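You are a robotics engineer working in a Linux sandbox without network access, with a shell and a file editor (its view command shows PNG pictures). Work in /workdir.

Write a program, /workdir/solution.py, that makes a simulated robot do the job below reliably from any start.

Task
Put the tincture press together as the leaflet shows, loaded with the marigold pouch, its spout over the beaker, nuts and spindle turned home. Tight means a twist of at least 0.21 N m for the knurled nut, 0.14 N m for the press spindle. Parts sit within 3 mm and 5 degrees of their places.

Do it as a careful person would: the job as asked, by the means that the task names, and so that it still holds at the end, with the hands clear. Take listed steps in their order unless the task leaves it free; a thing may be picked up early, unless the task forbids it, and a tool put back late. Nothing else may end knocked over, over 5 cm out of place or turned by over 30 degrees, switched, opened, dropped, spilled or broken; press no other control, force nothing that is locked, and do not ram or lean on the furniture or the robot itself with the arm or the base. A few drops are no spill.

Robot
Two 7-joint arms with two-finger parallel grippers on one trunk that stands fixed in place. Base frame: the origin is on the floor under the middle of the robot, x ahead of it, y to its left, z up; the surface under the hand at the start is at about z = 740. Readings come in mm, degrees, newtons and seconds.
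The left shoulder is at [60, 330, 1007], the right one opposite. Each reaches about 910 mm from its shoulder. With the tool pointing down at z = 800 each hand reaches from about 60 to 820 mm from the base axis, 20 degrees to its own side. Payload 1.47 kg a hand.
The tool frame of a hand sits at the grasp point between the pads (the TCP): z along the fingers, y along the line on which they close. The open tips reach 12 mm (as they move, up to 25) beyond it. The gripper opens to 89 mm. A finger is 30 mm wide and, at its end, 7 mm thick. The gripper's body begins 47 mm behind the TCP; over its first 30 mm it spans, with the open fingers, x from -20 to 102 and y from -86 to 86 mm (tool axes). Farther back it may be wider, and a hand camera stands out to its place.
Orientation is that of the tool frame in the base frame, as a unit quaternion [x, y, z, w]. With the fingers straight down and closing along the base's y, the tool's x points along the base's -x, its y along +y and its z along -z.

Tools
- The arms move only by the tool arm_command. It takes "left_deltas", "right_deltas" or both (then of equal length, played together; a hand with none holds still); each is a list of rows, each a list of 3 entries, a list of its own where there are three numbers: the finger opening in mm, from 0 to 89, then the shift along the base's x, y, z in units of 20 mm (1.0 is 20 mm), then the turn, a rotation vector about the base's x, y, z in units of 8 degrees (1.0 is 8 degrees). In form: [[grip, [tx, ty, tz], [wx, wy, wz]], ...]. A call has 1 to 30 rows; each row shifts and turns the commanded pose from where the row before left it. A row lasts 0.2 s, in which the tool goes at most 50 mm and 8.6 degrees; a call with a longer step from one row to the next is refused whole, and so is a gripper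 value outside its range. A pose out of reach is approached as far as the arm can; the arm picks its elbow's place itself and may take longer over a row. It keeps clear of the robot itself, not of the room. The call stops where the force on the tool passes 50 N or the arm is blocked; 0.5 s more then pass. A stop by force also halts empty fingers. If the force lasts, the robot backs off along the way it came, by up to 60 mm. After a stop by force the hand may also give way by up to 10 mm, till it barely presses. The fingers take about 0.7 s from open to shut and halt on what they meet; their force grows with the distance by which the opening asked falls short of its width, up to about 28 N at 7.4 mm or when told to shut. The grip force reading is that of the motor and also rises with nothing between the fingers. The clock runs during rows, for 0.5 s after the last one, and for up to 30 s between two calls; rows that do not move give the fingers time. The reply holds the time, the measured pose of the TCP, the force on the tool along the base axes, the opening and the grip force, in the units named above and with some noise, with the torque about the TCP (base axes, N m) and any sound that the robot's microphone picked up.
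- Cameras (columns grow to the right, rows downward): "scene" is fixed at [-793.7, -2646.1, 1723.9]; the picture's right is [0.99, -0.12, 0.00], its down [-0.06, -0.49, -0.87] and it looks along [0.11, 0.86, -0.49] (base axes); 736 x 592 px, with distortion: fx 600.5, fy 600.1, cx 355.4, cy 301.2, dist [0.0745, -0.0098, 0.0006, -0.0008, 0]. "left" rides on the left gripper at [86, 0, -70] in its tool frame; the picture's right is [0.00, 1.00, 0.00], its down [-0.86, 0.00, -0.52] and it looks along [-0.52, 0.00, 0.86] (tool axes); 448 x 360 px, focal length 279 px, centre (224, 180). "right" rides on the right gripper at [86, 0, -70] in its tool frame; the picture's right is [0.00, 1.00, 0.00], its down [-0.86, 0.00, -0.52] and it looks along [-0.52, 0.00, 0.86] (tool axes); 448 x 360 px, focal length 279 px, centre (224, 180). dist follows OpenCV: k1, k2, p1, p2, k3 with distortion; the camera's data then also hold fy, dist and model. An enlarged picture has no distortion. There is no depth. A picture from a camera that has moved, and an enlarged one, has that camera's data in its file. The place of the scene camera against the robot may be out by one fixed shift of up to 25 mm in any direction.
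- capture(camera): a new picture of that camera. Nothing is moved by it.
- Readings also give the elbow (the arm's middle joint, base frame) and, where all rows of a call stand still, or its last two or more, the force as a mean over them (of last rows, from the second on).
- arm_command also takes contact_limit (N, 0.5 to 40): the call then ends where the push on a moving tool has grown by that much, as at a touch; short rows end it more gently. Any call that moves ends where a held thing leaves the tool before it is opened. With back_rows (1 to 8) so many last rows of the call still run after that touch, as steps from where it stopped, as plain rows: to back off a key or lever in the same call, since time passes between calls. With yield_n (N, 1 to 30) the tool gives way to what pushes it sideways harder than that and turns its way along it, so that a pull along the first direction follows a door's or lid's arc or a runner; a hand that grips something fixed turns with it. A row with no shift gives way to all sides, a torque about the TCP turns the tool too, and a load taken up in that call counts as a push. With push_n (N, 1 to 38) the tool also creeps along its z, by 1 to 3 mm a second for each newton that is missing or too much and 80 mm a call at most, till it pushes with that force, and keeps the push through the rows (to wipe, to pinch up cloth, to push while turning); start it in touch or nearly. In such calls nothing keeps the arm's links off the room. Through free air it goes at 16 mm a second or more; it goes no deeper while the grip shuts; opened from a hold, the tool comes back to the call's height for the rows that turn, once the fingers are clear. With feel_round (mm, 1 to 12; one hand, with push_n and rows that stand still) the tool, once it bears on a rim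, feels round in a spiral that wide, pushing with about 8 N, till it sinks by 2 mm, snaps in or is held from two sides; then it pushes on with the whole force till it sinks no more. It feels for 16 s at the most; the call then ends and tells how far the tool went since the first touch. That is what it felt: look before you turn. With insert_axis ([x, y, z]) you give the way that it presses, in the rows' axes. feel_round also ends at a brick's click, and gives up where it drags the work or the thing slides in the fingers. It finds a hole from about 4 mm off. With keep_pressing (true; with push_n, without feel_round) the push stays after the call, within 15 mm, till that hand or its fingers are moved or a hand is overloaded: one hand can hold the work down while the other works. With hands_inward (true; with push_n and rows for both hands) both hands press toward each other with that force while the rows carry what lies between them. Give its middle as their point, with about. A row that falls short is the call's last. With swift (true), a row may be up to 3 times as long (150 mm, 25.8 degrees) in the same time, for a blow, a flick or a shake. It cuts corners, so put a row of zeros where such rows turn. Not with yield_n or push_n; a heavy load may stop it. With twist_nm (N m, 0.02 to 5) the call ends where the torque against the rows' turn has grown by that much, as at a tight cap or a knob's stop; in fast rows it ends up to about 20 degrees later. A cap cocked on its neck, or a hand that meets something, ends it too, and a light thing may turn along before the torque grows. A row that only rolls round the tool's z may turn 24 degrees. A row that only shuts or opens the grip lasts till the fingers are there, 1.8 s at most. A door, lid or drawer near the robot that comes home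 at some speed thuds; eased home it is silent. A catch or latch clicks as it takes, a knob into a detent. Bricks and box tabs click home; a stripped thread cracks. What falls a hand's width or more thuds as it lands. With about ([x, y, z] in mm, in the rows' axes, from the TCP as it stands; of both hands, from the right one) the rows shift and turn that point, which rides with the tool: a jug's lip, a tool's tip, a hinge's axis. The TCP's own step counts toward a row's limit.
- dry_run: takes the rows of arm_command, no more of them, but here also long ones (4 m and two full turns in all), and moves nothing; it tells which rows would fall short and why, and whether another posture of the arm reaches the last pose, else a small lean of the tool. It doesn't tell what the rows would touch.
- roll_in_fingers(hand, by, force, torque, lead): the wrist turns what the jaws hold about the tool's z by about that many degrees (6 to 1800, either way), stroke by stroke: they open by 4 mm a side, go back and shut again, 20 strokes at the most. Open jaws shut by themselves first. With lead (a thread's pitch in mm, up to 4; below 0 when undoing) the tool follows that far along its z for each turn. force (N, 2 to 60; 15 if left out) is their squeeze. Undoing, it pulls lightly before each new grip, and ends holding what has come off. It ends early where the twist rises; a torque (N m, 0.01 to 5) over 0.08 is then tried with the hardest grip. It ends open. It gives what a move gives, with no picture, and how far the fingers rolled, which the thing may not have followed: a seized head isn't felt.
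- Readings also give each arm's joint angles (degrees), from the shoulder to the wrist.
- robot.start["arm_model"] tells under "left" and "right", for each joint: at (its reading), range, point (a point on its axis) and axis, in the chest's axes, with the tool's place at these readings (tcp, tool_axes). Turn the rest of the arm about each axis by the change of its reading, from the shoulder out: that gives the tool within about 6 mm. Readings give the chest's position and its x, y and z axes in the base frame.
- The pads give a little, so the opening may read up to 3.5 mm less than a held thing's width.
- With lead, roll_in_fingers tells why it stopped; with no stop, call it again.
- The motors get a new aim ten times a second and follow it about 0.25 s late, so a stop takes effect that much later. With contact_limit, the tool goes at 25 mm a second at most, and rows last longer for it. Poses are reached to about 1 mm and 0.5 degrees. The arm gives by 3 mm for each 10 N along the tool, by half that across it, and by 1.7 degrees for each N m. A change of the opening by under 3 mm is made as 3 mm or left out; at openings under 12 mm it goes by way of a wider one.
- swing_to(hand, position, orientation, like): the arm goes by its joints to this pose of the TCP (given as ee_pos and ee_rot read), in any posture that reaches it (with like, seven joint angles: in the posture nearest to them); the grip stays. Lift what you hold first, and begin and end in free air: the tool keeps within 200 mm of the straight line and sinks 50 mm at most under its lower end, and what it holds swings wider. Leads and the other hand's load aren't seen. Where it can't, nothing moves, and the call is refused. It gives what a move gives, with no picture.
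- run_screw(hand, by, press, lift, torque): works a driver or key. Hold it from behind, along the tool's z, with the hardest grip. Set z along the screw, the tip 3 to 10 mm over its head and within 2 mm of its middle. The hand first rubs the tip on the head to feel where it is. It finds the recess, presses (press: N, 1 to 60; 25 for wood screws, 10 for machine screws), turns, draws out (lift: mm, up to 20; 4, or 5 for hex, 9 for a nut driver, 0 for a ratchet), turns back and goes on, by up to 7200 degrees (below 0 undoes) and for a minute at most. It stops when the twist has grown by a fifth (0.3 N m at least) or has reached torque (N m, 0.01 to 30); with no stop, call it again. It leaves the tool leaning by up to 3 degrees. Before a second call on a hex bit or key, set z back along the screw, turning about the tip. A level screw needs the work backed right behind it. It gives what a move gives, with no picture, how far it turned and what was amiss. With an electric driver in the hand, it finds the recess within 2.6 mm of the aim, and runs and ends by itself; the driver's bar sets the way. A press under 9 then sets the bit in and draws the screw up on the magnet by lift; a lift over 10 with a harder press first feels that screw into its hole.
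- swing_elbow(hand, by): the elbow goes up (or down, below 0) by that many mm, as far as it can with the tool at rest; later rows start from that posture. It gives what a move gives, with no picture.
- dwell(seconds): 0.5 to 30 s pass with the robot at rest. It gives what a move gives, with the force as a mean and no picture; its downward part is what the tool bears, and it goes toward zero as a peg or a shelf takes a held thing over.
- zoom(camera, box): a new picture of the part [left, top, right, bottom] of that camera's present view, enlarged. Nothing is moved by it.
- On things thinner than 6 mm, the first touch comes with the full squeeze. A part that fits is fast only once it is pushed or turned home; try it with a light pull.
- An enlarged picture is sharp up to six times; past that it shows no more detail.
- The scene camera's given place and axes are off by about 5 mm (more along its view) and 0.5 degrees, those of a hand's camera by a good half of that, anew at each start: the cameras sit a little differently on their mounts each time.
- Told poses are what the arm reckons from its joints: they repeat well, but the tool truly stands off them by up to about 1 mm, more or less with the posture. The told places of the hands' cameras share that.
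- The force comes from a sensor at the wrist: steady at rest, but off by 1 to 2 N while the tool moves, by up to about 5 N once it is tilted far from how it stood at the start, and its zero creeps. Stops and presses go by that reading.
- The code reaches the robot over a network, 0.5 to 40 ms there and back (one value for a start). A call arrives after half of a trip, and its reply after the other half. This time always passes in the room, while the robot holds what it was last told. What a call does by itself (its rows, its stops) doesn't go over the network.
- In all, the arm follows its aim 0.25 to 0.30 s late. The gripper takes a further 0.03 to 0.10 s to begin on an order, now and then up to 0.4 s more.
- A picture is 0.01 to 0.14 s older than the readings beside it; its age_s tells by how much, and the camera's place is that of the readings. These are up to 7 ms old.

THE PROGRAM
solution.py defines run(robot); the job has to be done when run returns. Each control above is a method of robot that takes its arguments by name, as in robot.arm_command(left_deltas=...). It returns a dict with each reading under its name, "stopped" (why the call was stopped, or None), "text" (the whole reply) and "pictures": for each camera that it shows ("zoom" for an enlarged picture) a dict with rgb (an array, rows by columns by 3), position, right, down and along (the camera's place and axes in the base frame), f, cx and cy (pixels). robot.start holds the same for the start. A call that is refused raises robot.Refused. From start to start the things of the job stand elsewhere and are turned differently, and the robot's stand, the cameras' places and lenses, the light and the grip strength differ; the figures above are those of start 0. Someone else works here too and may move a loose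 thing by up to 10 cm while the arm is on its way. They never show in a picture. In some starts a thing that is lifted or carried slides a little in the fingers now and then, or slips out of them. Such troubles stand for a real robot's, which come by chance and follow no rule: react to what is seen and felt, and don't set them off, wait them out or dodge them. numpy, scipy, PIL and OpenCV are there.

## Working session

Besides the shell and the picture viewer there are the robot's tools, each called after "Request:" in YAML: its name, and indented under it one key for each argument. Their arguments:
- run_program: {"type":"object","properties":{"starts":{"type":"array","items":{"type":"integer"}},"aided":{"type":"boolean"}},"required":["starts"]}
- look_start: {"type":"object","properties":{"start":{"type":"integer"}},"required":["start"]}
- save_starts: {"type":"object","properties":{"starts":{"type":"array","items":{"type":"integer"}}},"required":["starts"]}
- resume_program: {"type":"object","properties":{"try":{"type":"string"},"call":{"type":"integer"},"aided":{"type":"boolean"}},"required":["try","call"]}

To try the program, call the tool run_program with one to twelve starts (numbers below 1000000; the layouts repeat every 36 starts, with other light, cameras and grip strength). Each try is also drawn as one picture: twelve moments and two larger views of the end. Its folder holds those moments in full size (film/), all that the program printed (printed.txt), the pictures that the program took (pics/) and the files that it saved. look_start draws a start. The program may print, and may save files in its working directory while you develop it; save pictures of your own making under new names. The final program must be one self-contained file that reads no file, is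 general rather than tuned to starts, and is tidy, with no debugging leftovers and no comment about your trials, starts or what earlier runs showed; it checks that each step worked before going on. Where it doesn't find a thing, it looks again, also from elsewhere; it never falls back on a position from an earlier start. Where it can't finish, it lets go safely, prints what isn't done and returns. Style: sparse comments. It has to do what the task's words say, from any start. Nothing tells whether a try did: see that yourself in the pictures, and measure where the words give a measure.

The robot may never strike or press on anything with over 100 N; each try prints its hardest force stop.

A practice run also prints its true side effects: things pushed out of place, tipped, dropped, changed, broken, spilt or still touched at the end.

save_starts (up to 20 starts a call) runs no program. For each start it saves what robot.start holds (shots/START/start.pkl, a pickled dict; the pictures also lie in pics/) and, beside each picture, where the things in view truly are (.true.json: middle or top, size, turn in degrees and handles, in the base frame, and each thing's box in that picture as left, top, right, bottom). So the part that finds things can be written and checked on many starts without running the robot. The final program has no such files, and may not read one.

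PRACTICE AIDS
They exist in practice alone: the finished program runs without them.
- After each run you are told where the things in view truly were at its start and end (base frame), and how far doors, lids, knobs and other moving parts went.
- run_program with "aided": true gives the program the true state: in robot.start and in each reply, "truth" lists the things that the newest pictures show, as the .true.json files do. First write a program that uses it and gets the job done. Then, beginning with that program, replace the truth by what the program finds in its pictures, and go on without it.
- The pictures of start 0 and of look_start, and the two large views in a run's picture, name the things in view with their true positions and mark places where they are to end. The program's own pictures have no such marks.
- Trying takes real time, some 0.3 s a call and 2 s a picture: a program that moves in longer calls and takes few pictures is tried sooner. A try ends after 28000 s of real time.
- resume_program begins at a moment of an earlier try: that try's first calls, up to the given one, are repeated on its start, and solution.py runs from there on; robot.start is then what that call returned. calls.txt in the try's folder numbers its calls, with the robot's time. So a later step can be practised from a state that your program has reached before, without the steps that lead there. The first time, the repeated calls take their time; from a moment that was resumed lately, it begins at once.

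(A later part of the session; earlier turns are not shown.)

```bash
cd /workdir && ls -la . src dev && cat src/a_head.py src/b_shape.py src/c_parts.py
```

```text
.:
total 76
drwxr-xr-x  9 agent agent  4096 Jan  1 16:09 .
drwxr-xr-x 22 root  root   4096 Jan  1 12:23 ..
drwxr-xr-x  2 agent agent  4096 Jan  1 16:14 __pycache__
drwxr-xr-x  2 agent agent  4096 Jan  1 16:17 dev
drwxr-xr-x  2 agent agent  4096 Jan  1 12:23 pics
drwxr-xr-x 42 agent agent  4096 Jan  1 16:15 runs
drwxr-xr-x 38 agent agent  4096 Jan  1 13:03 shots
-rw-r--r--  1 agent agent 37800 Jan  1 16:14 solution.py
drwxr-xr-x  2 agent agent  4096 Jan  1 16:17 src
drwxr-xr-x  3 agent agent  4096 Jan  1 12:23 start0

dev:
total 100
drwxr-xr-x 2 agent agent 4096 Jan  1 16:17 .
drwxr-xr-x 9 agent agent 4096 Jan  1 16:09 ..
-rw-r--r-- 1 agent agent 2278 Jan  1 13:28 ba.py
-rw-r--r-- 1 agent agent 2659 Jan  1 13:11 base.py
-rwxr-xr-x 1 agent agent  287 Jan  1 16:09 build.sh
-rw-r--r-- 1 agent agent 2378 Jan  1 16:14 collect.py
-rw-r--r-- 1 agent agent 1111 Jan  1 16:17 data.py
-rw-r--r-- 1 agent agent 1700 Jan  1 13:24 exp.py
-rw-r--r-- 1 agent agent 2636 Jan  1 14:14 exp2.py
-rw-r--r-- 1 agent agent  925 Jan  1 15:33 fing.pkl
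-rw-r--r-- 1 agent agent 2799 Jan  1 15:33 fing.py
-rw-r--r-- 1 agent agent 1593 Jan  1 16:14 hook.py
-rw-r--r-- 1 agent agent  925 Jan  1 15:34 joint.pkl
-rw-r--r-- 1 agent agent 2683 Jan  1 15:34 joint.py
-rw-r--r-- 1 agent agent 1295 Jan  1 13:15 kin.py
-rw-r--r-- 1 agent agent 1213 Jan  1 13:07 lay.py
-rw-r--r-- 1 agent agent 1589 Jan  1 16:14 lib.py
-rw-r--r-- 1 agent agent 8005 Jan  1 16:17 m24.pkl
-rw-r--r-- 1 agent agent  537 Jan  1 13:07 mont.py
-rw-r--r-- 1 agent agent  805 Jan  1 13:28 mounts.pkl
-rw-r--r-- 1 agent agent 1533 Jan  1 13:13 rect.py
-rw-r--r-- 1 agent agent  212 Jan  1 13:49 showlog.sh
-rw-r--r-- 1 agent agent 1669 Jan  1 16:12 t1.py

src:
total 56
drwxr-xr-x 2 agent agent  4096 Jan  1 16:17 .
drwxr-xr-x 9 agent agent  4096 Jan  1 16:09 ..
-rw-r--r-- 1 agent agent  2611 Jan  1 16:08 a_head.py
-rw-r--r-- 1 agent agent  6644 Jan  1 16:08 b_shape.py
-rw-r--r-- 1 agent agent  5403 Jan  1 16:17 c_parts.py
-rw-r--r-- 1 agent agent 15369 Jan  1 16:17 d_see.py
-rw-r--r-- 1 agent agent  5639 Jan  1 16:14 e_arm.py
-rw-r--r-- 1 agent agent   764 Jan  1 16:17 f_plan.py
"""Assembles the tincture press.  Lengths are in mm, angles in degrees, poses are 4 x 4 matrices."""
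import functools
import itertools
from dataclasses import dataclass

import cv2
import numpy as np
from scipy import ndimage
from scipy.spatial.transform import Rotation

TABLE = 740.0
UP = np.array([0.0, 0.0, 1.0])


class Trouble(Exception):
    """A step did not work."""


# ---------------------------------------------------------------- poses

def pose(position=(0, 0, 0), turn=(0, 0, 0)):
    """A pose from a position and a rotation vector, or a stack of poses from stacks of them."""
    position, turn = np.broadcast_arrays(np.asarray(position, float), np.asarray(turn, float))
    T = np.tile(np.eye(4), (*position.shape[:-1], 1, 1))
    T[..., :3, :3] = Rotation.from_rotvec(np.radians(turn).reshape(-1, 3)).as_matrix().reshape(T[..., :3, :3].shape)
    T[..., :3, 3] = position
    return T


def spin(angle):
    return pose(turn=np.multiply.outer(angle, UP))


def tool_pose(position, yaw, tilt=0.0, roll=0.0):
    """Fingers down, the camera's side toward yaw; tilt swings the finger tips toward that side."""
    T = spin(yaw) @ pose(turn=np.multiply.outer(tilt, (0, -1, 0)))
    return pose(position) @ T @ pose(turn=np.multiply.outer(np.add(roll, 180), (1, 0, 0)))


def tool_angles(T):
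    yaw, pitch, roll = Rotation.from_matrix(T[:3, :3]).as_euler("ZYX", degrees=True)
    return np.array([yaw, -pitch, wrap(roll - 180)])


def inverse(T):
    return np.linalg.inv(T)


def apply(T, points):
    return np.asarray(points, float) @ np.swapaxes(T[..., :3, :3], -1, -2) + (T[:, None] if T.ndim > 2 else T)[..., :3, 3]


def raised(T, height):
    return pose(height * UP) @ T


def turned(T, turn, about):
    return pose(about, turn) @ pose(-np.asarray(about)) @ T


def turn_between(A, B):
    return Rotation.from_matrix(B[:3, :3] @ A[:3, :3].T).as_rotvec(degrees=True)


def bearing(v):
    return np.degrees(np.arctan2(v[..., 1], v[..., 0]))


def yaw_of(T):
    return bearing(T[..., :3, 0])


def lean_of(T):
    return float(np.degrees(np.arccos(np.clip(T[2, 2], -1, 1))))


def wrap(angle, period=360.0):
    return (angle + period / 2) % period - period / 2


def heading(angle):
    a = np.radians(angle)
    return np.stack([np.cos(a), np.sin(a), 0 * a], -1)


def length(v):
    return np.linalg.norm(v, axis=-1)


def unit(v):
    return v / np.maximum(length(v), 1e-9)[..., None]


def grid(*axes):
    return np.stack(np.meshgrid(*axes, indexing="ij"), -1).reshape(-1, len(axes)).astype(float)


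def span(reach, step):
    return np.arange(-reach, reach + step / 2, step)


# ---------------------------------------------------------------- shapes

class Shape:
    """A part in its own frame (origin at the middle of its foot): solids, and the edges that a picture shows."""

    def __init__(self, glass=False):
        self.drums, self.boxes, self.walls, self.sides, self.curves = [], [], [], [], []
        self.glass = glass

    def drum(self, radius, z0, z1, bore=0.0, at=(0, 0)):
        self.drums.append((*at, bore, radius, z0, z1))
        return self

    def box(self, x0, x1, y0, y1, z0, z1):
        self.boxes.append(np.sort([[x0, y0, z0], [x1, y1, z1]], 0).astype(float))
        return self

    def ring(self, radius, z, at=(0, 0), arc=(0, 360)):
        count = int(np.clip(radius * 3, 24, 72) * (arc[1] - arc[0]) / 360)
        out = heading(arc[0] + (np.arange(count) + 0.5) / count * (arc[1] - arc[0]))
        self.curves.append((radius * out + [*at, z], np.cross(UP, out)))
        return self

    def line(self, a, b, spacing=3.0):
        a, b = np.array([a, b], float)
        count = max(3, int(length(b - a) / spacing))
        self.curves.append((a + (np.arange(count)[:, None] + 0.5) / count * (b - a), np.tile(unit(b - a), (count, 1))))
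        return self

    def square(self, half, z):
        for out in heading(np.arange(4) * 90):
            middle, along = half * out + z * UP, 0.75 * half * np.cross(UP, out)
            self.line(middle - along, middle + along, half / 6)
        return self

    def side(self, a, b, z0, z1):
        """An upright face that runs from a to b with the solid on its left; its outline counts as an edge."""
        self.sides.append((*Shape().line((*a, 0), (*b, 0), 5).curves[0], z0, z1))
        return self

    def wall(self, radius, z0, z1, at=(0, 0)):
        self.walls.append((*at, radius, z0, z1))
        return self

    def edges(self, eye):
        """Points and tangents of the edges, with the outlines as seen from eye."""
        curves = list(self.curves)
        for points, tangents, z0, z1 in self.sides:
            facing = np.cross(tangents[0], UP) @ (eye - points[0]) > 0
            curves.append((points + (z0 if facing else z1) * UP, tangents))
        for x, y, radius, z0, z1 in self.walls:
            away = eye[:2] - (x, y)
            if length(away) > 1.6 * radius:
                zs = np.linspace(z0, z1, int(np.clip((z1 - z0) / 2, 5, 20)))
                for out in heading(bearing(away) + np.degrees(np.arccos(radius / length(away))) * np.array([-1, 1])):
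                    curves.append(((x, y, 0) + radius * out + zs[:, None] * UP, np.tile(UP, (len(zs), 1))))
        return np.vstack([c[0] for c in curves]), np.vstack([c[1] for c in curves])

    def hides(self, points, eye, grow):
        """Which of the points its solids, grown by so much, hide from eye."""
        hidden = np.zeros(len(points), bool)
        if self.glass:
            return hidden
        ray = eye - points
        ray = np.where(np.abs(ray) < 1e-9, 1e-9, ray)
        for low, high in self.boxes:
            a, b = (low - grow - points) / ray, (high + grow - points) / ray
            enter, leave = np.minimum(a, b).max(1), np.maximum(a, b).min(1)
            hidden |= (enter < leave) & (leave > 0) & (enter < 1)
        for x, y, bore, radius, z0, z1 in self.drums:
            a, b = (z0 - grow - points[:, 2]) / ray[:, 2], (z1 + grow - points[:, 2]) / ray[:, 2]
            enter, leave = np.maximum(np.minimum(a, b), 0), np.minimum(np.maximum(a, b), 1)
            start, way = points[:, :2] - (x, y), ray[:, :2]
            nearest = np.clip(-(start * way).sum(1) / (way * way).sum(1), enter, np.maximum(enter, leave))
            near, r0, r1 = (length(start + t[:, None] * way) for t in (nearest, enter, leave))
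            hidden |= (enter < leave) & (near < radius + grow) & (np.maximum(r0, r1) > (bore - grow if bore else -1))
        return hidden

    def prisms(self, T):
        """The solids at pose T as rows of x, y, yaw, half sizes, radius, bore and top."""
        rows = [(x, y, z1, 0, 0, radius, bore) for x, y, bore, radius, _, z1 in self.drums]
        rows += [(*(low + high)[:2] / 2, high[2], *(high - low)[:2] / 2, 0, 0) for low, high in self.boxes]
        rows = np.array(rows, float)
        tops = apply(T, rows[:, :3])
        return np.column_stack([tops[:, :2], np.full(len(rows), yaw_of(T)), rows[:, 3:], tops[:, 2]])

    def underside(self):
        points = [(x, y, z0) + radius * heading(np.arange(0, 360, min(60, 600 / radius)))
                  for x, y, _, radius, z0, _ in self.drums]
        points += [grid(*(np.linspace(a, b, 2 + int((b - a) / 12)) for a, b in zip(low[:2], high[:2])), low[2:])
                   for low, high in self.boxes]
        return np.vstack(points)


def finger_reach(gap):
    """How far the finger tips stand beyond the TCP."""
    return np.sqrt(55 ** 2 - (np.clip(gap, 0, 89) / 2 - 8.985) ** 2) - 30.04


def finger_shape(gap):
    shape, y, z = Shape(), gap / 2, finger_reach(gap)
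    lines = [((-12, 0.12, -1.4), (11, 0.12, -1.4), 1.4), ((-14.5, 0.12, -5), (-14.5, 0.12, -34), 1.4),
             ((16.13, 7.04, -4), (16.13, 7.04, -9 if gap > 70 else -12 if gap > 30 else -26), 0.6),
             ((16.13, 2.8, -2.66), (16.13, 6.2, -2.66), 0.35)]
    if gap < 60:
        lines.append(((7.83, 14.07, -12), (7.83, 14.07, -30), 1.5))
    if gap < 30:
        lines.append(((7.83, 9.5, -11.47), (7.83, 12.3, -11.47), 0.35))
    for s in (-1, 1):
        for a, b, spacing in lines:
            shape.line(np.add(a, (0, y, z)) * (1, s, 1), np.add(b, (0, y, z)) * (1, s, 1), spacing)
        shape.box(-15, 16, s * y, s * (y + 7), z - 45, z - 1)
        shape.box(-8, 8, s * (y + 7), s * (y + 14), z - 45, z - 11)
        shape.box(-14, 14, s * (y + 2), s * (y + 50), -75, z - 35)
    return shape


def gripper_balls(gap):
    """The gripper and its camera as rows of x, y, z and radius in the tool frame."""
    y, z = gap / 2, finger_reach(gap)
    half = [grid((-16, -8, 0, 8, 16), (y, y + 7), z - np.array([0, 12, 24, 36]), [0]),
            grid((-8, 0, 8), [y + 14], z - np.array([9, 19, 29]), [0]),
            np.linspace((0, y + 9, z - 44, 14), (0, 42 + 0.38 * gap, -41 - 0.3 * gap, 14), 4),
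            np.linspace((0, 42 + 0.38 * gap, -41 - 0.3 * gap, 14), (0, 40, -100, 14), 4)[1:],
            [(4, 30, -70, 25), (4, 10, -70, 25), (0, 16, -110, 38), (0, 16, -135, 38)]]
    half = np.vstack(half)
    middle = [[(-45, 0, -92, 20), (-45, 0, -110, 20), (93, 0, -80, 23), (72, 0, -95, 14), (52, 0, -110, 14)],
              grid([0], [0], np.arange(-160, -281, -30), [43])]
    return np.vstack([half, half * (1, -1, 1, 1), *middle])


# ---------------------------------------------------------------- the parts

RODS = ((0, 72), (0, -72))
ROD_TOP = 211.4


@dataclass(eq=False)
class Kind:
    name: str
    shape: Shape
    radius: float       # of the room that it takes on the table
    rings: list         # radius and height of the circles that it is spotted by
    probe: tuple        # radius and height of the circle where its colour is read
    tint: tuple         # log of red to green and of blue to green against the table's, and their scatter
    period: float = 0   # the turn after which it looks the same; 0 if it is round
    width: float = 0    # between the fingers
    low: float = 0      # of the finger tips above its foot
    lift: float = 30    # till it is free of where it stood
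    stand: float = 0    # of its foot above the table, in the rack


def base_shape():
    shape = Shape().drum(33, 0, 58).drum(40, 0, 16).box(-45, 50, -97, 97, 0, 13).box(-112, 0, -42, 42, 0, 13)
    shape.ring(33, 58).ring(40, 14).ring(22, 16, (-80.3, 0)).ring(24.8, 16, (-80.3, 0))
    shape.side((50, -76), (50, 76), 0, 13).side((-112, 24), (-112, -24), 0, 13)
    shape.side((28, 97), (-34, 97), 0, 13).side((-34, -97), (28, -97), 0, 13)
    shape.side((-49, 92), (-104, 43), 0, 13).side((-104, -43), (-49, -92), 0, 13)
    for at in RODS:
        shape.drum(10.9, 0, 58, at=at).ring(10.9, 58, at)
    return shape


def pan_shape():
    shape = Shape().drum(52.5, 0, 4).drum(52.5, 0, 20, 51).drum(4, 0, 12).box(-73, -52, -6.5, 6.5, 0, 12)
    shape.ring(52.5, 20, arc=(-170, 170)).ring(51, 20, arc=(-170, 170)).ring(52.5, 0, arc=(-170, 170)).ring(3.5, 12)
    for s, at in zip((1, -1), RODS):
        shape.drum(12, 0, 5, 4.5, at).box(-8, 8, s * 52, s * 66, 0, 5)
        shape.ring(12, 5, at, (s * 90 - 125, s * 90 + 125)).ring(4.5, 5, at)
        shape.line((-55, s * 6.5, 12), (-72, s * 6.5, 12), 1.5)
    return shape


def bar_shape():
    shape = Shape().box(-14, 14, -88, 88, 0, 16).drum(12, 16, 24, 6.4).ring(12, 24).ring(8, 24)
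    for s, at in zip((1, -1), RODS):
        shape.ring(4.5, 16, at).side((s * 14, -s * 84), (s * 14, s * 84), 0, 16).side((s * 11, s * 88), (-s * 11, s * 88), 0, 16)
    return shape


def wheel_shape():
    shape = Shape().drum(38, 2, 8, 30).drum(35, 0, 10, 33).box(-12, 12, -12, 12, 0, 20)
    shape.ring(39, 5).ring(29, 5).square(12, 20).square(7.3, 20)
    for out in heading(np.arange(4) * 90):
        for across in (-4, 4):
            shape.line(*(r * out + across * np.cross(UP, out) + 5 * UP for r in (14, 27)))
    return shape


def round_shape(radius, height, rings, bore=0.0, wall=None, glass=False):
    shape = Shape(glass).drum(radius, 0, height, bore)
    for ring in rings:
        shape.ring(*ring)
    return shape.wall(radius, *wall) if wall else shape


GREY = (-0.15, 0.15, 0.2)
GOLD = (-0.03, -0.7, 0.2)
BASE = Kind("press base", base_shape(), 100, [(33, 58), (40, 14)], (22, 58), (-0.7, 0.1, 0.2), 360)
ROD = Kind("rod", Shape().drum(3.84, 58, ROD_TOP - 1).ring(3, ROD_TOP).wall(3.84, 120, 185), 4, [], (), ())
BEAKER = Kind("beaker", round_shape(21, 38, [(21, 38), (19.3, 38), (21, 0)], wall=(2, 36), glass=True), 21,
              [(20.2, 38)], (10, 10), (-0.05, 0.05, 0.25), width=41, low=21)
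PAN = Kind("juice pan", pan_shape(), 60, [(52, 20)], (30, 4), GREY, 360, width=4.9, low=6)
DRAIN = Kind("drain plate", round_shape(26, 12, [(25, 12), (4.4, 12)] + [(r, 12) for r in (9.7, 11, 13.7, 15, 17.7, 19, 21.7, 23)]),
             26, [(25, 12), (18.3, 12), (10.3, 12), (4.4, 12)], (24, 12), GREY, width=52, low=2.5)
BASKET = Kind("press basket", round_shape(29, 62, [(29, 62), (26.7, 62), (29, 0)], 26.7, (4, 58)), 29,
              [(28, 62)], (28, 62), GREY, width=57.5, low=42)
POUCH = Kind("marigold pouch", Shape().drum(23.5, 6, 36).drum(20, 0, 42).ring(24.3, 28).ring(20.5, 42).wall(24.3, 12, 30), 25,
             [(23.5, 32)], (12, 42), (-0.05, -0.25, 0.12), width=46.5, low=28)
PLATE = Kind("pressing plate", round_shape(26, 8, [(26, 8), (26, 0), (12, 24), (8, 24), (12, 8)]).drum(12, 8, 24, 5.5).wall(12, 9, 23),
             26, [(26, 8), (12, 24), (8, 24)], (20, 8), GREY, width=23.7, low=10)
TUBE = Kind("spacer tube", round_shape(9, 112, [(9, 112), (6, 112), (9, 0)], 4.7, (6, 108)), 9,
            [(9, 112), (5.5, 112)], (7.5, 112), GREY, width=17.6, low=88, lift=55, stand=8)
BAR = Kind("crossbar", bar_shape(), 20, [(12, 24), (7.5, 24)], (10, 24), GOLD, 180, width=28, low=2.5)
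NUT = Kind("knurled nut", Shape().drum(13.5, 5, 15).drum(13, 5, 16, 4.3).drum(9, 0, 5).ring(13, 16).ring(4.3, 16).ring(14, 5).wall(14, 6, 14),
           14, [(13.5, 16), (4.3, 16)], (9, 16), GOLD, width=27.7, low=3.5)
SPINDLE = Kind("press spindle", Shape().drum(5, 0, 57).drum(6, 57, 85).drum(13.5, 85, 99).box(-5, 5, -5, 5, 99, 116)
               .ring(13.7, 99).ring(13.7, 85).square(5, 115).wall(14, 86, 98).wall(5, 5, 55),
               14, [(13.7, 99)], (10.5, 99), GREY, 90, width=27.7, low=86, lift=45, stand=4)
WHEEL = Kind("handwheel", wheel_shape(), 39, [(39, 5), (29, 5)], (34, 9), (0.9, 0.15, 0.3), 90, width=23.9, low=11.5)
STOCK = (BASE, PAN, BAR, WHEEL, SPINDLE, TUBE, TUBE, BASKET, DRAIN, PLATE, POUCH, NUT, NUT, BEAKER)


class Part:
    def __init__(self, kind, place, seated=False):
        self.kind, self.shape, self.place, self.seated = kind, kind.shape, place, seated

    @property
    def at(self):
        return self.place[:3, 3]
```

```bash
cd /workdir && cat src/d_see.py src/e_arm.py src/f_plan.py
```

```text
# ---------------------------------------------------------------- pictures

def sample(image, pixels):
    flat = pixels.reshape(-1, 2).astype(np.float32)
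    rows = np.resize(flat, (-(-len(flat) // 1000), 1000, 2))
    values = cv2.remap(image, rows, None, cv2.INTER_LINEAR, borderMode=cv2.BORDER_REPLICATE)
    return values.reshape(len(rows) * 1000, -1)[:len(flat)].reshape(*pixels.shape[:-1], -1)


def edge_field(tone, blur):
    """Cosine and sine of twice the direction across the edge at each pixel, fading where it is faint."""
    smooth = cv2.GaussianBlur(tone, (0, 0), blur)
    gx, gy = (cv2.Sobel(smooth, -1, *order, scale=1 / 8) for order in ((1, 0), (0, 1)))
    xx, yy, xy = (np.einsum("ijk,ijk->ij", a, b) for a, b in ((gx, gx), (gy, gy), (gx, gy)))
    field = cv2.GaussianBlur(np.dstack([xx - yy, 2 * xy, xx + yy]), (0, 0), blur)
    return field[..., :2] / (field[..., 2:] + 0.05 / (0.64 + blur ** 2))


def chroma(rgb):
    logs = np.log(rgb.astype(np.float32) + 4)
    return logs[..., ::2] - logs[..., 1:2]


def told_camera(data):
    T = pose(data["position"])
    T[:3, :3] = Rotation.from_matrix(np.stack([data[axis] for axis in ("right", "down", "along")], 1)).as_matrix()
    return T


class Picture:
    def __init__(self, data, arm):
        self.rgb, self.f = data["rgb"], data["f"]
        self.centre = np.array([data["cx"], data["cy"]]) - 0.5
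        self.told = told_camera(data)
        self.arm, self.tool, self.fingers = arm, self.told @ inverse(arm.camera), finger_shape(arm.gap)
        self.fields = {}

    def tone(self):
        return cv2.GaussianBlur(np.sqrt(self.rgb.astype(np.float32) + 4), (0, 0), 0.8)

    @property
    def camera(self):
        return self.told @ self.arm.mount

    @property
    def eye(self):
        return self.camera[:3, 3]

    def project(self, points):
        local = (points - self.eye) @ self.camera[:3, :3]
        return self.centre + self.f * local[..., :2] / np.maximum(local[..., 2:], 1.0)

    def lift(self, pixels, z):
        """The points at height z that these pixels show."""
        flat = (np.asarray(pixels, float) - self.centre) / self.f
        rays = np.concatenate([flat, np.ones_like(flat[..., :1])], -1) @ self.camera[:3, :3].T
        return self.eye + rays * ((z - self.eye[2]) / np.minimum(rays[..., 2:], -0.05))

    def scale(self, point):
        """Pixels to the mm at this point."""
        return self.f / max((point - self.eye) @ self.camera[:3, 2], 20.0)

    def inside(self, pixels):
        return ((pixels > 4) & (pixels < np.array(self.rgb.shape[1::-1]) - 5)).all(-1)

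    def shows(self, points, parts=()):
        """Which of the points lie in view and behind neither a finger nor one of the parts."""
        seen = self.inside(self.project(points))
        for shape, place, grow in [(self.fingers, self.tool, 0.8), *((p.shape, p.place, -0.4) for p in parts)]:
            if seen.any():
                back = inverse(place)
                seen[seen] = ~shape.hides(apply(back, points[seen]), apply(back, self.eye), grow)
        return seen

    def edges_of(self, parts, others=()):
        points, tangents = [], []
        for part in parts:
            p, t = part.shape.edges(apply(inverse(part.place), self.eye))
            points.append(apply(part.place, p))
            tangents.append(t @ part.place[:3, :3].T)
        points, tangents = np.vstack(points), np.vstack(tangents)
        seen = self.shows(points, [*parts, *(other for other in others if other not in parts)])
        return points[seen], tangents[seen]

    def normals(self, points, tangents):
        along = unit(self.project(points + 0.2 * tangents) - self.project(points))
        return np.stack([-along[..., 1], along[..., 0]], -1)

    def support(self, points, tangents, blur):
        """For each edge point, from -1 to 1, how well an edge of the picture runs within about blur mm of it."""
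        blur = float(np.clip(np.round(blur * self.scale(points.reshape(-1, 3).mean(0))), 0.6, 12))
        if blur not in self.fields:
            self.fields[blur] = edge_field(self.tone, blur)
        field, (x, y) = sample(self.fields[blur], self.project(points)), np.moveaxis(self.normals(points, tangents), -1, 0)
        return field[..., 0] * (x * x - y * y) + field[..., 1] * 2 * x * y

    def find_edges(self, pixels, normals, reach):
        """The strongest edge within reach pixels along each normal: its offset and its strength."""
        step = max(0.5, reach / 16)
        offsets = span(reach + 2 * step, step)
        along = np.stack([normals[:, 1], -normals[:, 0]], 1)
        probes = pixels[:, None] + offsets[:, None] * normals[:, None]
        profile = sum(sample(self.tone, probes + k * along[:, None]) for k in (-1.5, 0, 1.5)) / 3
        slope = length(profile[:, 2:] - profile[:, :-2]) / (2 * step)
        before, here, after = slope[:, :-2], slope[:, 1:-1], slope[:, 2:]
        peak = (here >= before) & (here > after)
        offsets = offsets[2:-2]
        best = np.argmax(peak * np.sqrt(here) * np.exp(-0.5 * (offsets / (0.7 * reach)) ** 2), 1)
        a, b, c = (v[np.arange(len(best)), best] for v in (before, here, after))
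        shift = np.clip(0.5 * (a - c) / np.minimum(a - 2 * b + c, -1e-6), -0.5, 0.5)
        return offsets[best] + shift * step, np.where(peak.any(1), b, 0.0)


def adjust(model, spread, reaches):
    """Finds the small change that lays a model's edges on those of the pictures.

    model(change) gives a list of (picture, place, tangents), where place(change) gives the edge points; spread is
    how large each entry of the change is expected to be; reaches are the search widths in mm, one for each round.
    Returns the change and the share of the edge points that agree with it.
    """
    spread = np.array(spread, float)
    change = np.zeros(len(spread))
    free = np.flatnonzero(spread)
    agree = 0.0
    for reach in reaches:
        found = []
        for picture, place, tangents in model(change):
            if len(tangents) < 6:
                continue
            points = place(change)
            pixels, normals = picture.project(points), picture.normals(points, tangents)
            scale = picture.scale(points.mean(0))
            width = max(reach * scale, 2.0)
            offset, strength = picture.find_edges(pixels, normals, width)
            moved = [picture.project(place(change + 0.02 * np.eye(len(change))[k])) - pixels for k in free]
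            slope = np.stack([(m * normals).sum(1) for m in moved], 1) / 0.02 / scale
            clear = strength ** 2 / (strength ** 2 + 0.12 ** 2)
            found.append((offset / scale, slope, clear, clear / (1 + len(points) / 60), np.full(len(points), width / scale)))
        if not found:
            return change, 0.0
        miss, slope, clear, weight, size = (np.concatenate(column) for column in zip(*found))
        step = np.zeros(len(free))
        for narrowing in (0.8, 0.5, 0.35, 0.25):
            w = weight / (1 + ((miss - slope @ step) / (narrowing * size)) ** 2) ** 2 / (0.6 * size) ** 2
            normal = slope.T @ (slope * w[:, None]) + np.diag(spread[free] ** -2.0)
            step = np.linalg.solve(normal, slope.T @ (w * miss) - change[free] / spread[free] ** 2)
        change[free] += step
        agree = float(np.mean((np.abs(miss - slope @ step) < 0.55 * size) & (clear > 0.3)))
    return change, agree


def refine(parts, pictures, others, spread, reaches=(2, 1.2, 0.7, 0.5), frame=None):
    """Moves the parts as one body, by shifts and turns in frame, till they fit the pictures; returns how well."""
    frame = parts[0].place if frame is None else frame
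    starts = [inverse(frame) @ part.place for part in parts]

    def move(change):
        there = frame @ pose(change[:3], change[3:])
        for part, start in zip(parts, starts):
            part.place = there @ start
        return there

    def model(change):
        back = inverse(move(change))
        for picture in pictures:
            points, tangents = picture.edges_of(parts, others)
            yield picture, lambda c, home=apply(back, points): apply(frame @ pose(c[:3], c[3:]), home), tangents

    change, agree = adjust(model, spread, reaches)
    move(change)
    return agree


def rate(parts, pictures, others, motions, blur):
    """How well the pictures bear out the parts' edges after each of these motions."""
    total, count = np.zeros(len(motions)), 10
    for picture in pictures:
        points, tangents = picture.edges_of(parts, others)
        if len(points):
            thin = 1 + len(points) * len(motions) // 150000
            turn = np.swapaxes(motions[:, :3, :3], 1, 2)
            total += thin * picture.support(apply(motions, points[::thin]), tangents[::thin] @ turn, blur).sum(1)
            count += len(points)
    return total / count


def search(parts, pictures, others, changes, blur, frame=None):
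    """Moves the parts by the best of these changes (shifts and turns in frame); returns its rating."""
    frame = parts[0].place if frame is None else frame
    motions = frame @ pose(changes[:, :3], changes[:, 3:]) @ inverse(frame)
    rating = rate(parts, pictures, others, motions, blur)
    for part in parts:
        part.place = motions[rating.argmax()] @ part.place
    return rating.max()


def calibrate(arm, finger_views, press=(), press_views=()):
    """Corrects the camera's place on the hand from pictures of the fingers and, if given, of the press."""
    def remounted(picture, change):
        return picture.camera @ inverse(pose(change[..., :3], change[..., 3:6])) @ inverse(picture.camera)

    def fingers(picture):
        points, tangents = picture.fingers.edges(picture.eye)
        points, tangents = apply(picture.tool, points), tangents @ picture.tool[:3, :3].T
        inside = picture.inside(picture.project(points))
        return points[inside], tangents[inside]

    def shifted(change):
        return press[0].place @ pose(change[6:9], change[9] * UP) @ inverse(press[0].place)

    def model(_):
        for picture in finger_views:
            points, tangents = fingers(picture)
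            yield picture, lambda c, view=picture, p=points: apply(remounted(view, c), p), tangents
        for picture in press_views:
            points, tangents = picture.edges_of(press)
            yield picture, lambda c, view=picture, p=points: apply(remounted(view, c) @ shifted(c), p), tangents

    if not press:
        changes, rating = grid(span(7, 1), span(7, 1), span(12, 2), [0], [0], [0]), 0
        for picture in finger_views:
            points, tangents = fingers(picture)
            rating += picture.support(apply(remounted(picture, changes), points[::2]), tangents[::2], 0.4).sum(1)
        arm.mount = pose(changes[rating.argmax(), :3])
    spread = [2, 2, 3, 0.3, 0.3, 0.3] + [3, 3, 3, 1] * bool(press)
    change, agree = adjust(model, spread, (3, 2, 1.2, 0.8, 0.5, 0.4, 0.4)[0 if press else 2:])
    arm.mount = arm.mount @ pose(change[:3], change[3:6])
    if press:
        motion = shifted(change)
        for part in press:
            part.place = motion @ part.place
    return agree


def flat_changes(reach, step, turns=(0,)):
    return grid(span(reach, step), span(reach, step), [0], [0], [0], turns)


# ---------------------------------------------------------------- finding the parts

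CELL = 1.25


def plane(low, high, z, cell):
    xs, ys = (np.arange(a, b, cell) for a, b in zip(low, high))
    return grid(xs, ys, [z]).reshape(len(xs), len(ys), 3)


def ring_kernels(radius):
    half = int(radius / CELL) + 3
    down, across = np.mgrid[-half:half + 1, -half:half + 1] * CELL
    weight, angle = np.exp(-0.5 * ((np.hypot(down, across) - radius) / 0.8) ** 2), 2 * np.arctan2(down, across)
    return [(weight * wave(angle) / weight.sum()).astype(np.float32) for wave in (np.cos, np.sin)]


def tint_miss(kind, at, picture):
    """How far the colour at this place is from the kind's, in units of its scatter."""
    radius, z = kind.probe
    points = at + z * UP + radius * heading(np.arange(0, 360, 15))
    tint = np.median(chroma(sample(picture.rgb, picture.project(points))), 0) - picture.arm.table_tint
    return length(tint - kind.tint[:2]) / kind.tint[2]


def ring_centres(kind, picture, floor, low, high):
    """Places between low and high where the picture shows the kind's circles, with a score for each."""
    rows, columns = picture.rgb.shape[:2]
    corners = picture.lift(grid((0, columns), (0, rows)), floor + kind.rings[0][1])[:, :2]
    low, high = np.maximum(low - kind.rings[0][0], corners.min(0)), np.minimum(high + kind.rings[0][0], corners.max(0))
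    if (high - low).min() < 2 * kind.rings[0][0]:
        return []
    response = 0
    for z, rings in itertools.groupby(kind.rings, key=lambda ring: ring[1]):
        points = plane(low, high, floor + z, CELL)
        pixels = picture.project(points)
        field = edge_field(sample(picture.tone, pixels), 0.6) * picture.inside(pixels)[..., None]
        kernels = [ring_kernels(radius) for radius, _ in rings]
        response += sum(cv2.filter2D(field[..., k], -1, pair[k], borderType=cv2.BORDER_CONSTANT)
                        for pair in kernels for k in (0, 1)) / len(kind.rings)
    peaks = np.argwhere((response == cv2.dilate(response, np.ones((13, 13), np.uint8))) & (response > 0.3))
    peaks = sorted(map(tuple, peaks), key=lambda peak: -response[peak])[:25]
    places = [np.array([*points[peak][:2], floor]) for peak in peaks]
    return [(response[peak] - 0.04 * tint_miss(kind, at, picture) ** 2, at) for peak, at in zip(peaks, places)]


def crowds(kind, at, part):
    """Whether a part of this kind at that place would stand inside the other part."""
    solids = part.shape.prisms(part.place)
    solids[:, 6] = 0
    return gaps(np.array([[*at[:2], 0.0, 0.0]]), solids).min() < 0.7 * min(kind.radius, 50)


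def spot(kind, pictures, others, low, high, floor):
    """The likeliest part of this kind between the corners low and high, and its score; (None, 0) if there is none."""
    marks = [mark for picture in pictures for mark in ring_centres(kind, picture, floor, np.array(low), np.array(high))]
    tried, best = [], (None, 0.0)
    for _, at in sorted(marks, key=lambda mark: -mark[0]):
        if len(tried) == 5:
            break
        if any(length(at - old) < 8 for old in tried) or any(crowds(kind, at, other) for other in others):
            continue
        tried.append(at)
        part = Part(kind, pose(at))
        top = at + kind.probe[1] * UP + kind.probe[0] * heading(np.arange(0, 360, 45))
        views = [picture for picture in pictures if picture.shows(top, others).mean() > 0.7]
        if not views:
            continue
        if kind.period:
            ratings = []
            for yaw in np.arange(0, kind.period, 3):
                part.place = pose(at, yaw * UP)
                ratings.append(rate([part], views[:3], [], np.eye(4)[None], 1.5)[0])
            part.place = pose(at, 3 * np.argmax(ratings) * UP)
        refine([part], views, others, (3, 3, 0, 0, 0, 3 * bool(kind.period)), (3, 2, 1.2))
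        score = rate([part], views, others, np.eye(4)[None], 0.6)[0]
        score -= 0.02 * np.median([tint_miss(kind, part.at, view) for view in views]) ** 2
        if score > best[1]:
            best = part, score
    return best


# ---------------------------------------------------------------- the arms

class Arm:
    def __init__(self, robot, hand):
        self.robot, self.hand = robot, hand
        self.side = 1 if hand == "left" else -1
        self.shoulder = np.add(robot.start["chest position"], robot.start["arm_model"][hand]["point"][1])
        self.mount, self.table_tint = np.eye(4), np.zeros(2)
        self.opening, self.load, self.grasp, self.rest = 89.0, None, None, None
        self.read(robot.start)
        self.aim = self.tool
        first = robot.start["pictures"][hand]
        self.camera, self.focal = inverse(self.tool) @ told_camera(first), first["f"]
        self.frame = np.array(first["rgb"].shape[1::-1])

    def read(self, reply):
        self.tool = pose(reply[self.hand + "_ee_pos"], Rotation.from_quat(reply[self.hand + "_ee_rot"]).as_rotvec(degrees=True))
        self.force = np.array(reply[self.hand + "_contact_force"])
        self.torque = np.array(reply[self.hand + "_wrist_torque"])
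        self.gap, self.stopped = reply[self.hand + "_finger_gap"], reply["stopped"]
        if self.load:
            self.load.place = self.tool @ self.grasp

    def play(self, poses, **options):
        """Commands these poses one after the other; False if the arm stopped on the way."""
        rows, aims = [], [self.aim]
        stride = 3 if options.get("swift") else 1
        for T in poses:
            shift, turn = T[:3, 3] - aims[-1][:3, 3], turn_between(aims[-1], T)
            count = int(max(length(shift) / 48, length(turn) / 8.4) / stride) + 1
            for _ in range(count):
                rows.append([self.opening, (shift / count / 20).tolist(), (turn / count / 8).tolist()])
                aims.append(pose(shift / count) @ turned(aims[-1], turn / count, aims[-1][:3, 3]))
        for first in range(0, len(rows), 30):
            self.read(self.robot.arm_command(**{self.hand + "_deltas": rows[first:first + 30]}, **options))
            if self.stopped:
                self.aim = self.tool
                if "line" in self.stopped:
                    way = unit(aims[-1][:3, 3] - aims[0][:3, 3])
                    self.aim = pose(way * (way @ (self.tool[:3, 3] - aims[0][:3, 3]))) @ aims[0]
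                return False
        self.aim = aims[-1]
        return True

    def grip(self, opening):
        self.opening = float(np.clip(opening, 0, 89))
        self.play([self.aim])

    def swing(self, T):
        """Goes to T by the joints, into the plain elbow-up posture."""
        like = [-20, -50, 8, 140, 10, 60, -10]
        orientation = Rotation.from_matrix(T[:3, :3]).as_quat().tolist()
        self.read(self.robot.swing_to(hand=self.hand, position=T[:3, 3].tolist(), orientation=orientation, like=like))
        self.aim = self.tool

    def posture(self, tools):
        """For each pose the room left to the joints' limits (about in mm, below 0 out of reach), the wrist and the elbow."""
        tcp, z = tools[:, :3, 3], tools[:, :3, 2]
        out = unit((tcp - 247 * z - self.shoulder) * (1, 1, 0))
        forearm = out
        for _ in range(4):
            bend = unit(forearm - z * (forearm * z).sum(1)[:, None])
            bend *= np.sign((bend * np.cross(np.cross(out, UP), z)).sum(1))[:, None]
            wrist = tcp - 247 * z - 76 * bend
            far = length(wrist - self.shoulder)
            line = (wrist - self.shoulder) / far[:, None]
            under = unit(line * line[:, 2:] - UP)
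            corner = np.arccos(np.clip((far ** 2 + 351.2 ** 2 - 297.7 ** 2) / (2 * 351.2 * far), -1, 1))[:, None]
            forearm = np.cos(corner + 0.222) * line + np.sin(corner + 0.222) * under
        elbow = wrist - 351.2 * (np.cos(corner) * line + np.sin(corner) * under)
        pitch = np.degrees(np.arctan2((forearm * bend).sum(1), (forearm * z).sum(1)))
        roll = np.degrees(np.arccos(np.clip((bend * tools[:, :3, 0]).sum(1), -1, 1)))
        room = np.min([644 - far, far - 205, 3 * (pitch - 16), 3 * (160 - roll)], 0)
        return room, wrist, elbow

    def capture(self):
        return Picture(self.robot.capture(camera=self.hand)["pictures"][self.hand], self)

    def zoom(self, box):
        return Picture(self.robot.zoom(camera=self.hand, box=[float(v) for v in box])["pictures"]["zoom"], self)

    def close_up(self, points):
        """An enlarged picture that holds these points."""
        local = apply(inverse(self.tool @ self.camera @ self.mount), points)
        pixels = self.frame / 2 + self.focal * local[:, :2] / np.maximum(local[:, 2:], 20)
        low, high = np.clip([pixels.min(0), pixels.max(0)], 0, self.frame)
        size = self.frame * np.clip(((high - low + 10) / self.frame).max(), 1 / 6, 1)
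        corner = np.clip((low + high - size) / 2, 0, self.frame - size)
        return self.zoom([*corner, *(corner + size)]) if size[0] < self.frame[0] else self.capture()

    def overview(self):
        """The whole view at twice the size, pieced together from four enlarged quarters brought to one exposure."""
        whole = self.capture()
        width, height = self.frame // 2
        corners = [(u, v) for v in (0, height) for u in (0, width)]
        quarters = [self.zoom([u, v, u + width, v + height]).rgb for u, v in corners]
        gains = [whole.rgb[v:v + height, u:u + width].mean() / rgb.mean() for (u, v), rgb in zip(corners, quarters)]
        quarters = [(rgb * gain / max(gains)).astype(np.uint8) for rgb, gain in zip(quarters, gains)]
        whole.rgb = np.vstack([np.hstack(quarters[:2]), np.hstack(quarters[2:])])
        whole.f, whole.centre = 2 * whole.f, 2 * whole.centre + 0.5
        return whole


# ---------------------------------------------------------------- room to move

def gaps(balls, prisms, give=0.0):
    """The distance from each ball (x, y, z, radius) to each upright prism, whose top is taken lower by give."""
    x, y, yaw, half_x, half_y, radius, bore, top = prisms.T.astype(np.float32)
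    balls = balls.astype(np.float32)[..., None]
    dx, dy = balls[..., 0, :] - x, balls[..., 1, :] - y
    cos, sin = np.cos(np.radians(yaw)), np.sin(np.radians(yaw))
    across = np.hypot(np.maximum(abs(dx * cos + dy * sin) - half_x, 0), np.maximum(abs(dy * cos - dx * sin) - half_y, 0))
    across = np.maximum(np.maximum(across - radius, bore - across), 0)
    return np.hypot(across, np.maximum(balls[..., 2, :] - top + give, 0)) - balls[..., 3, :]
```

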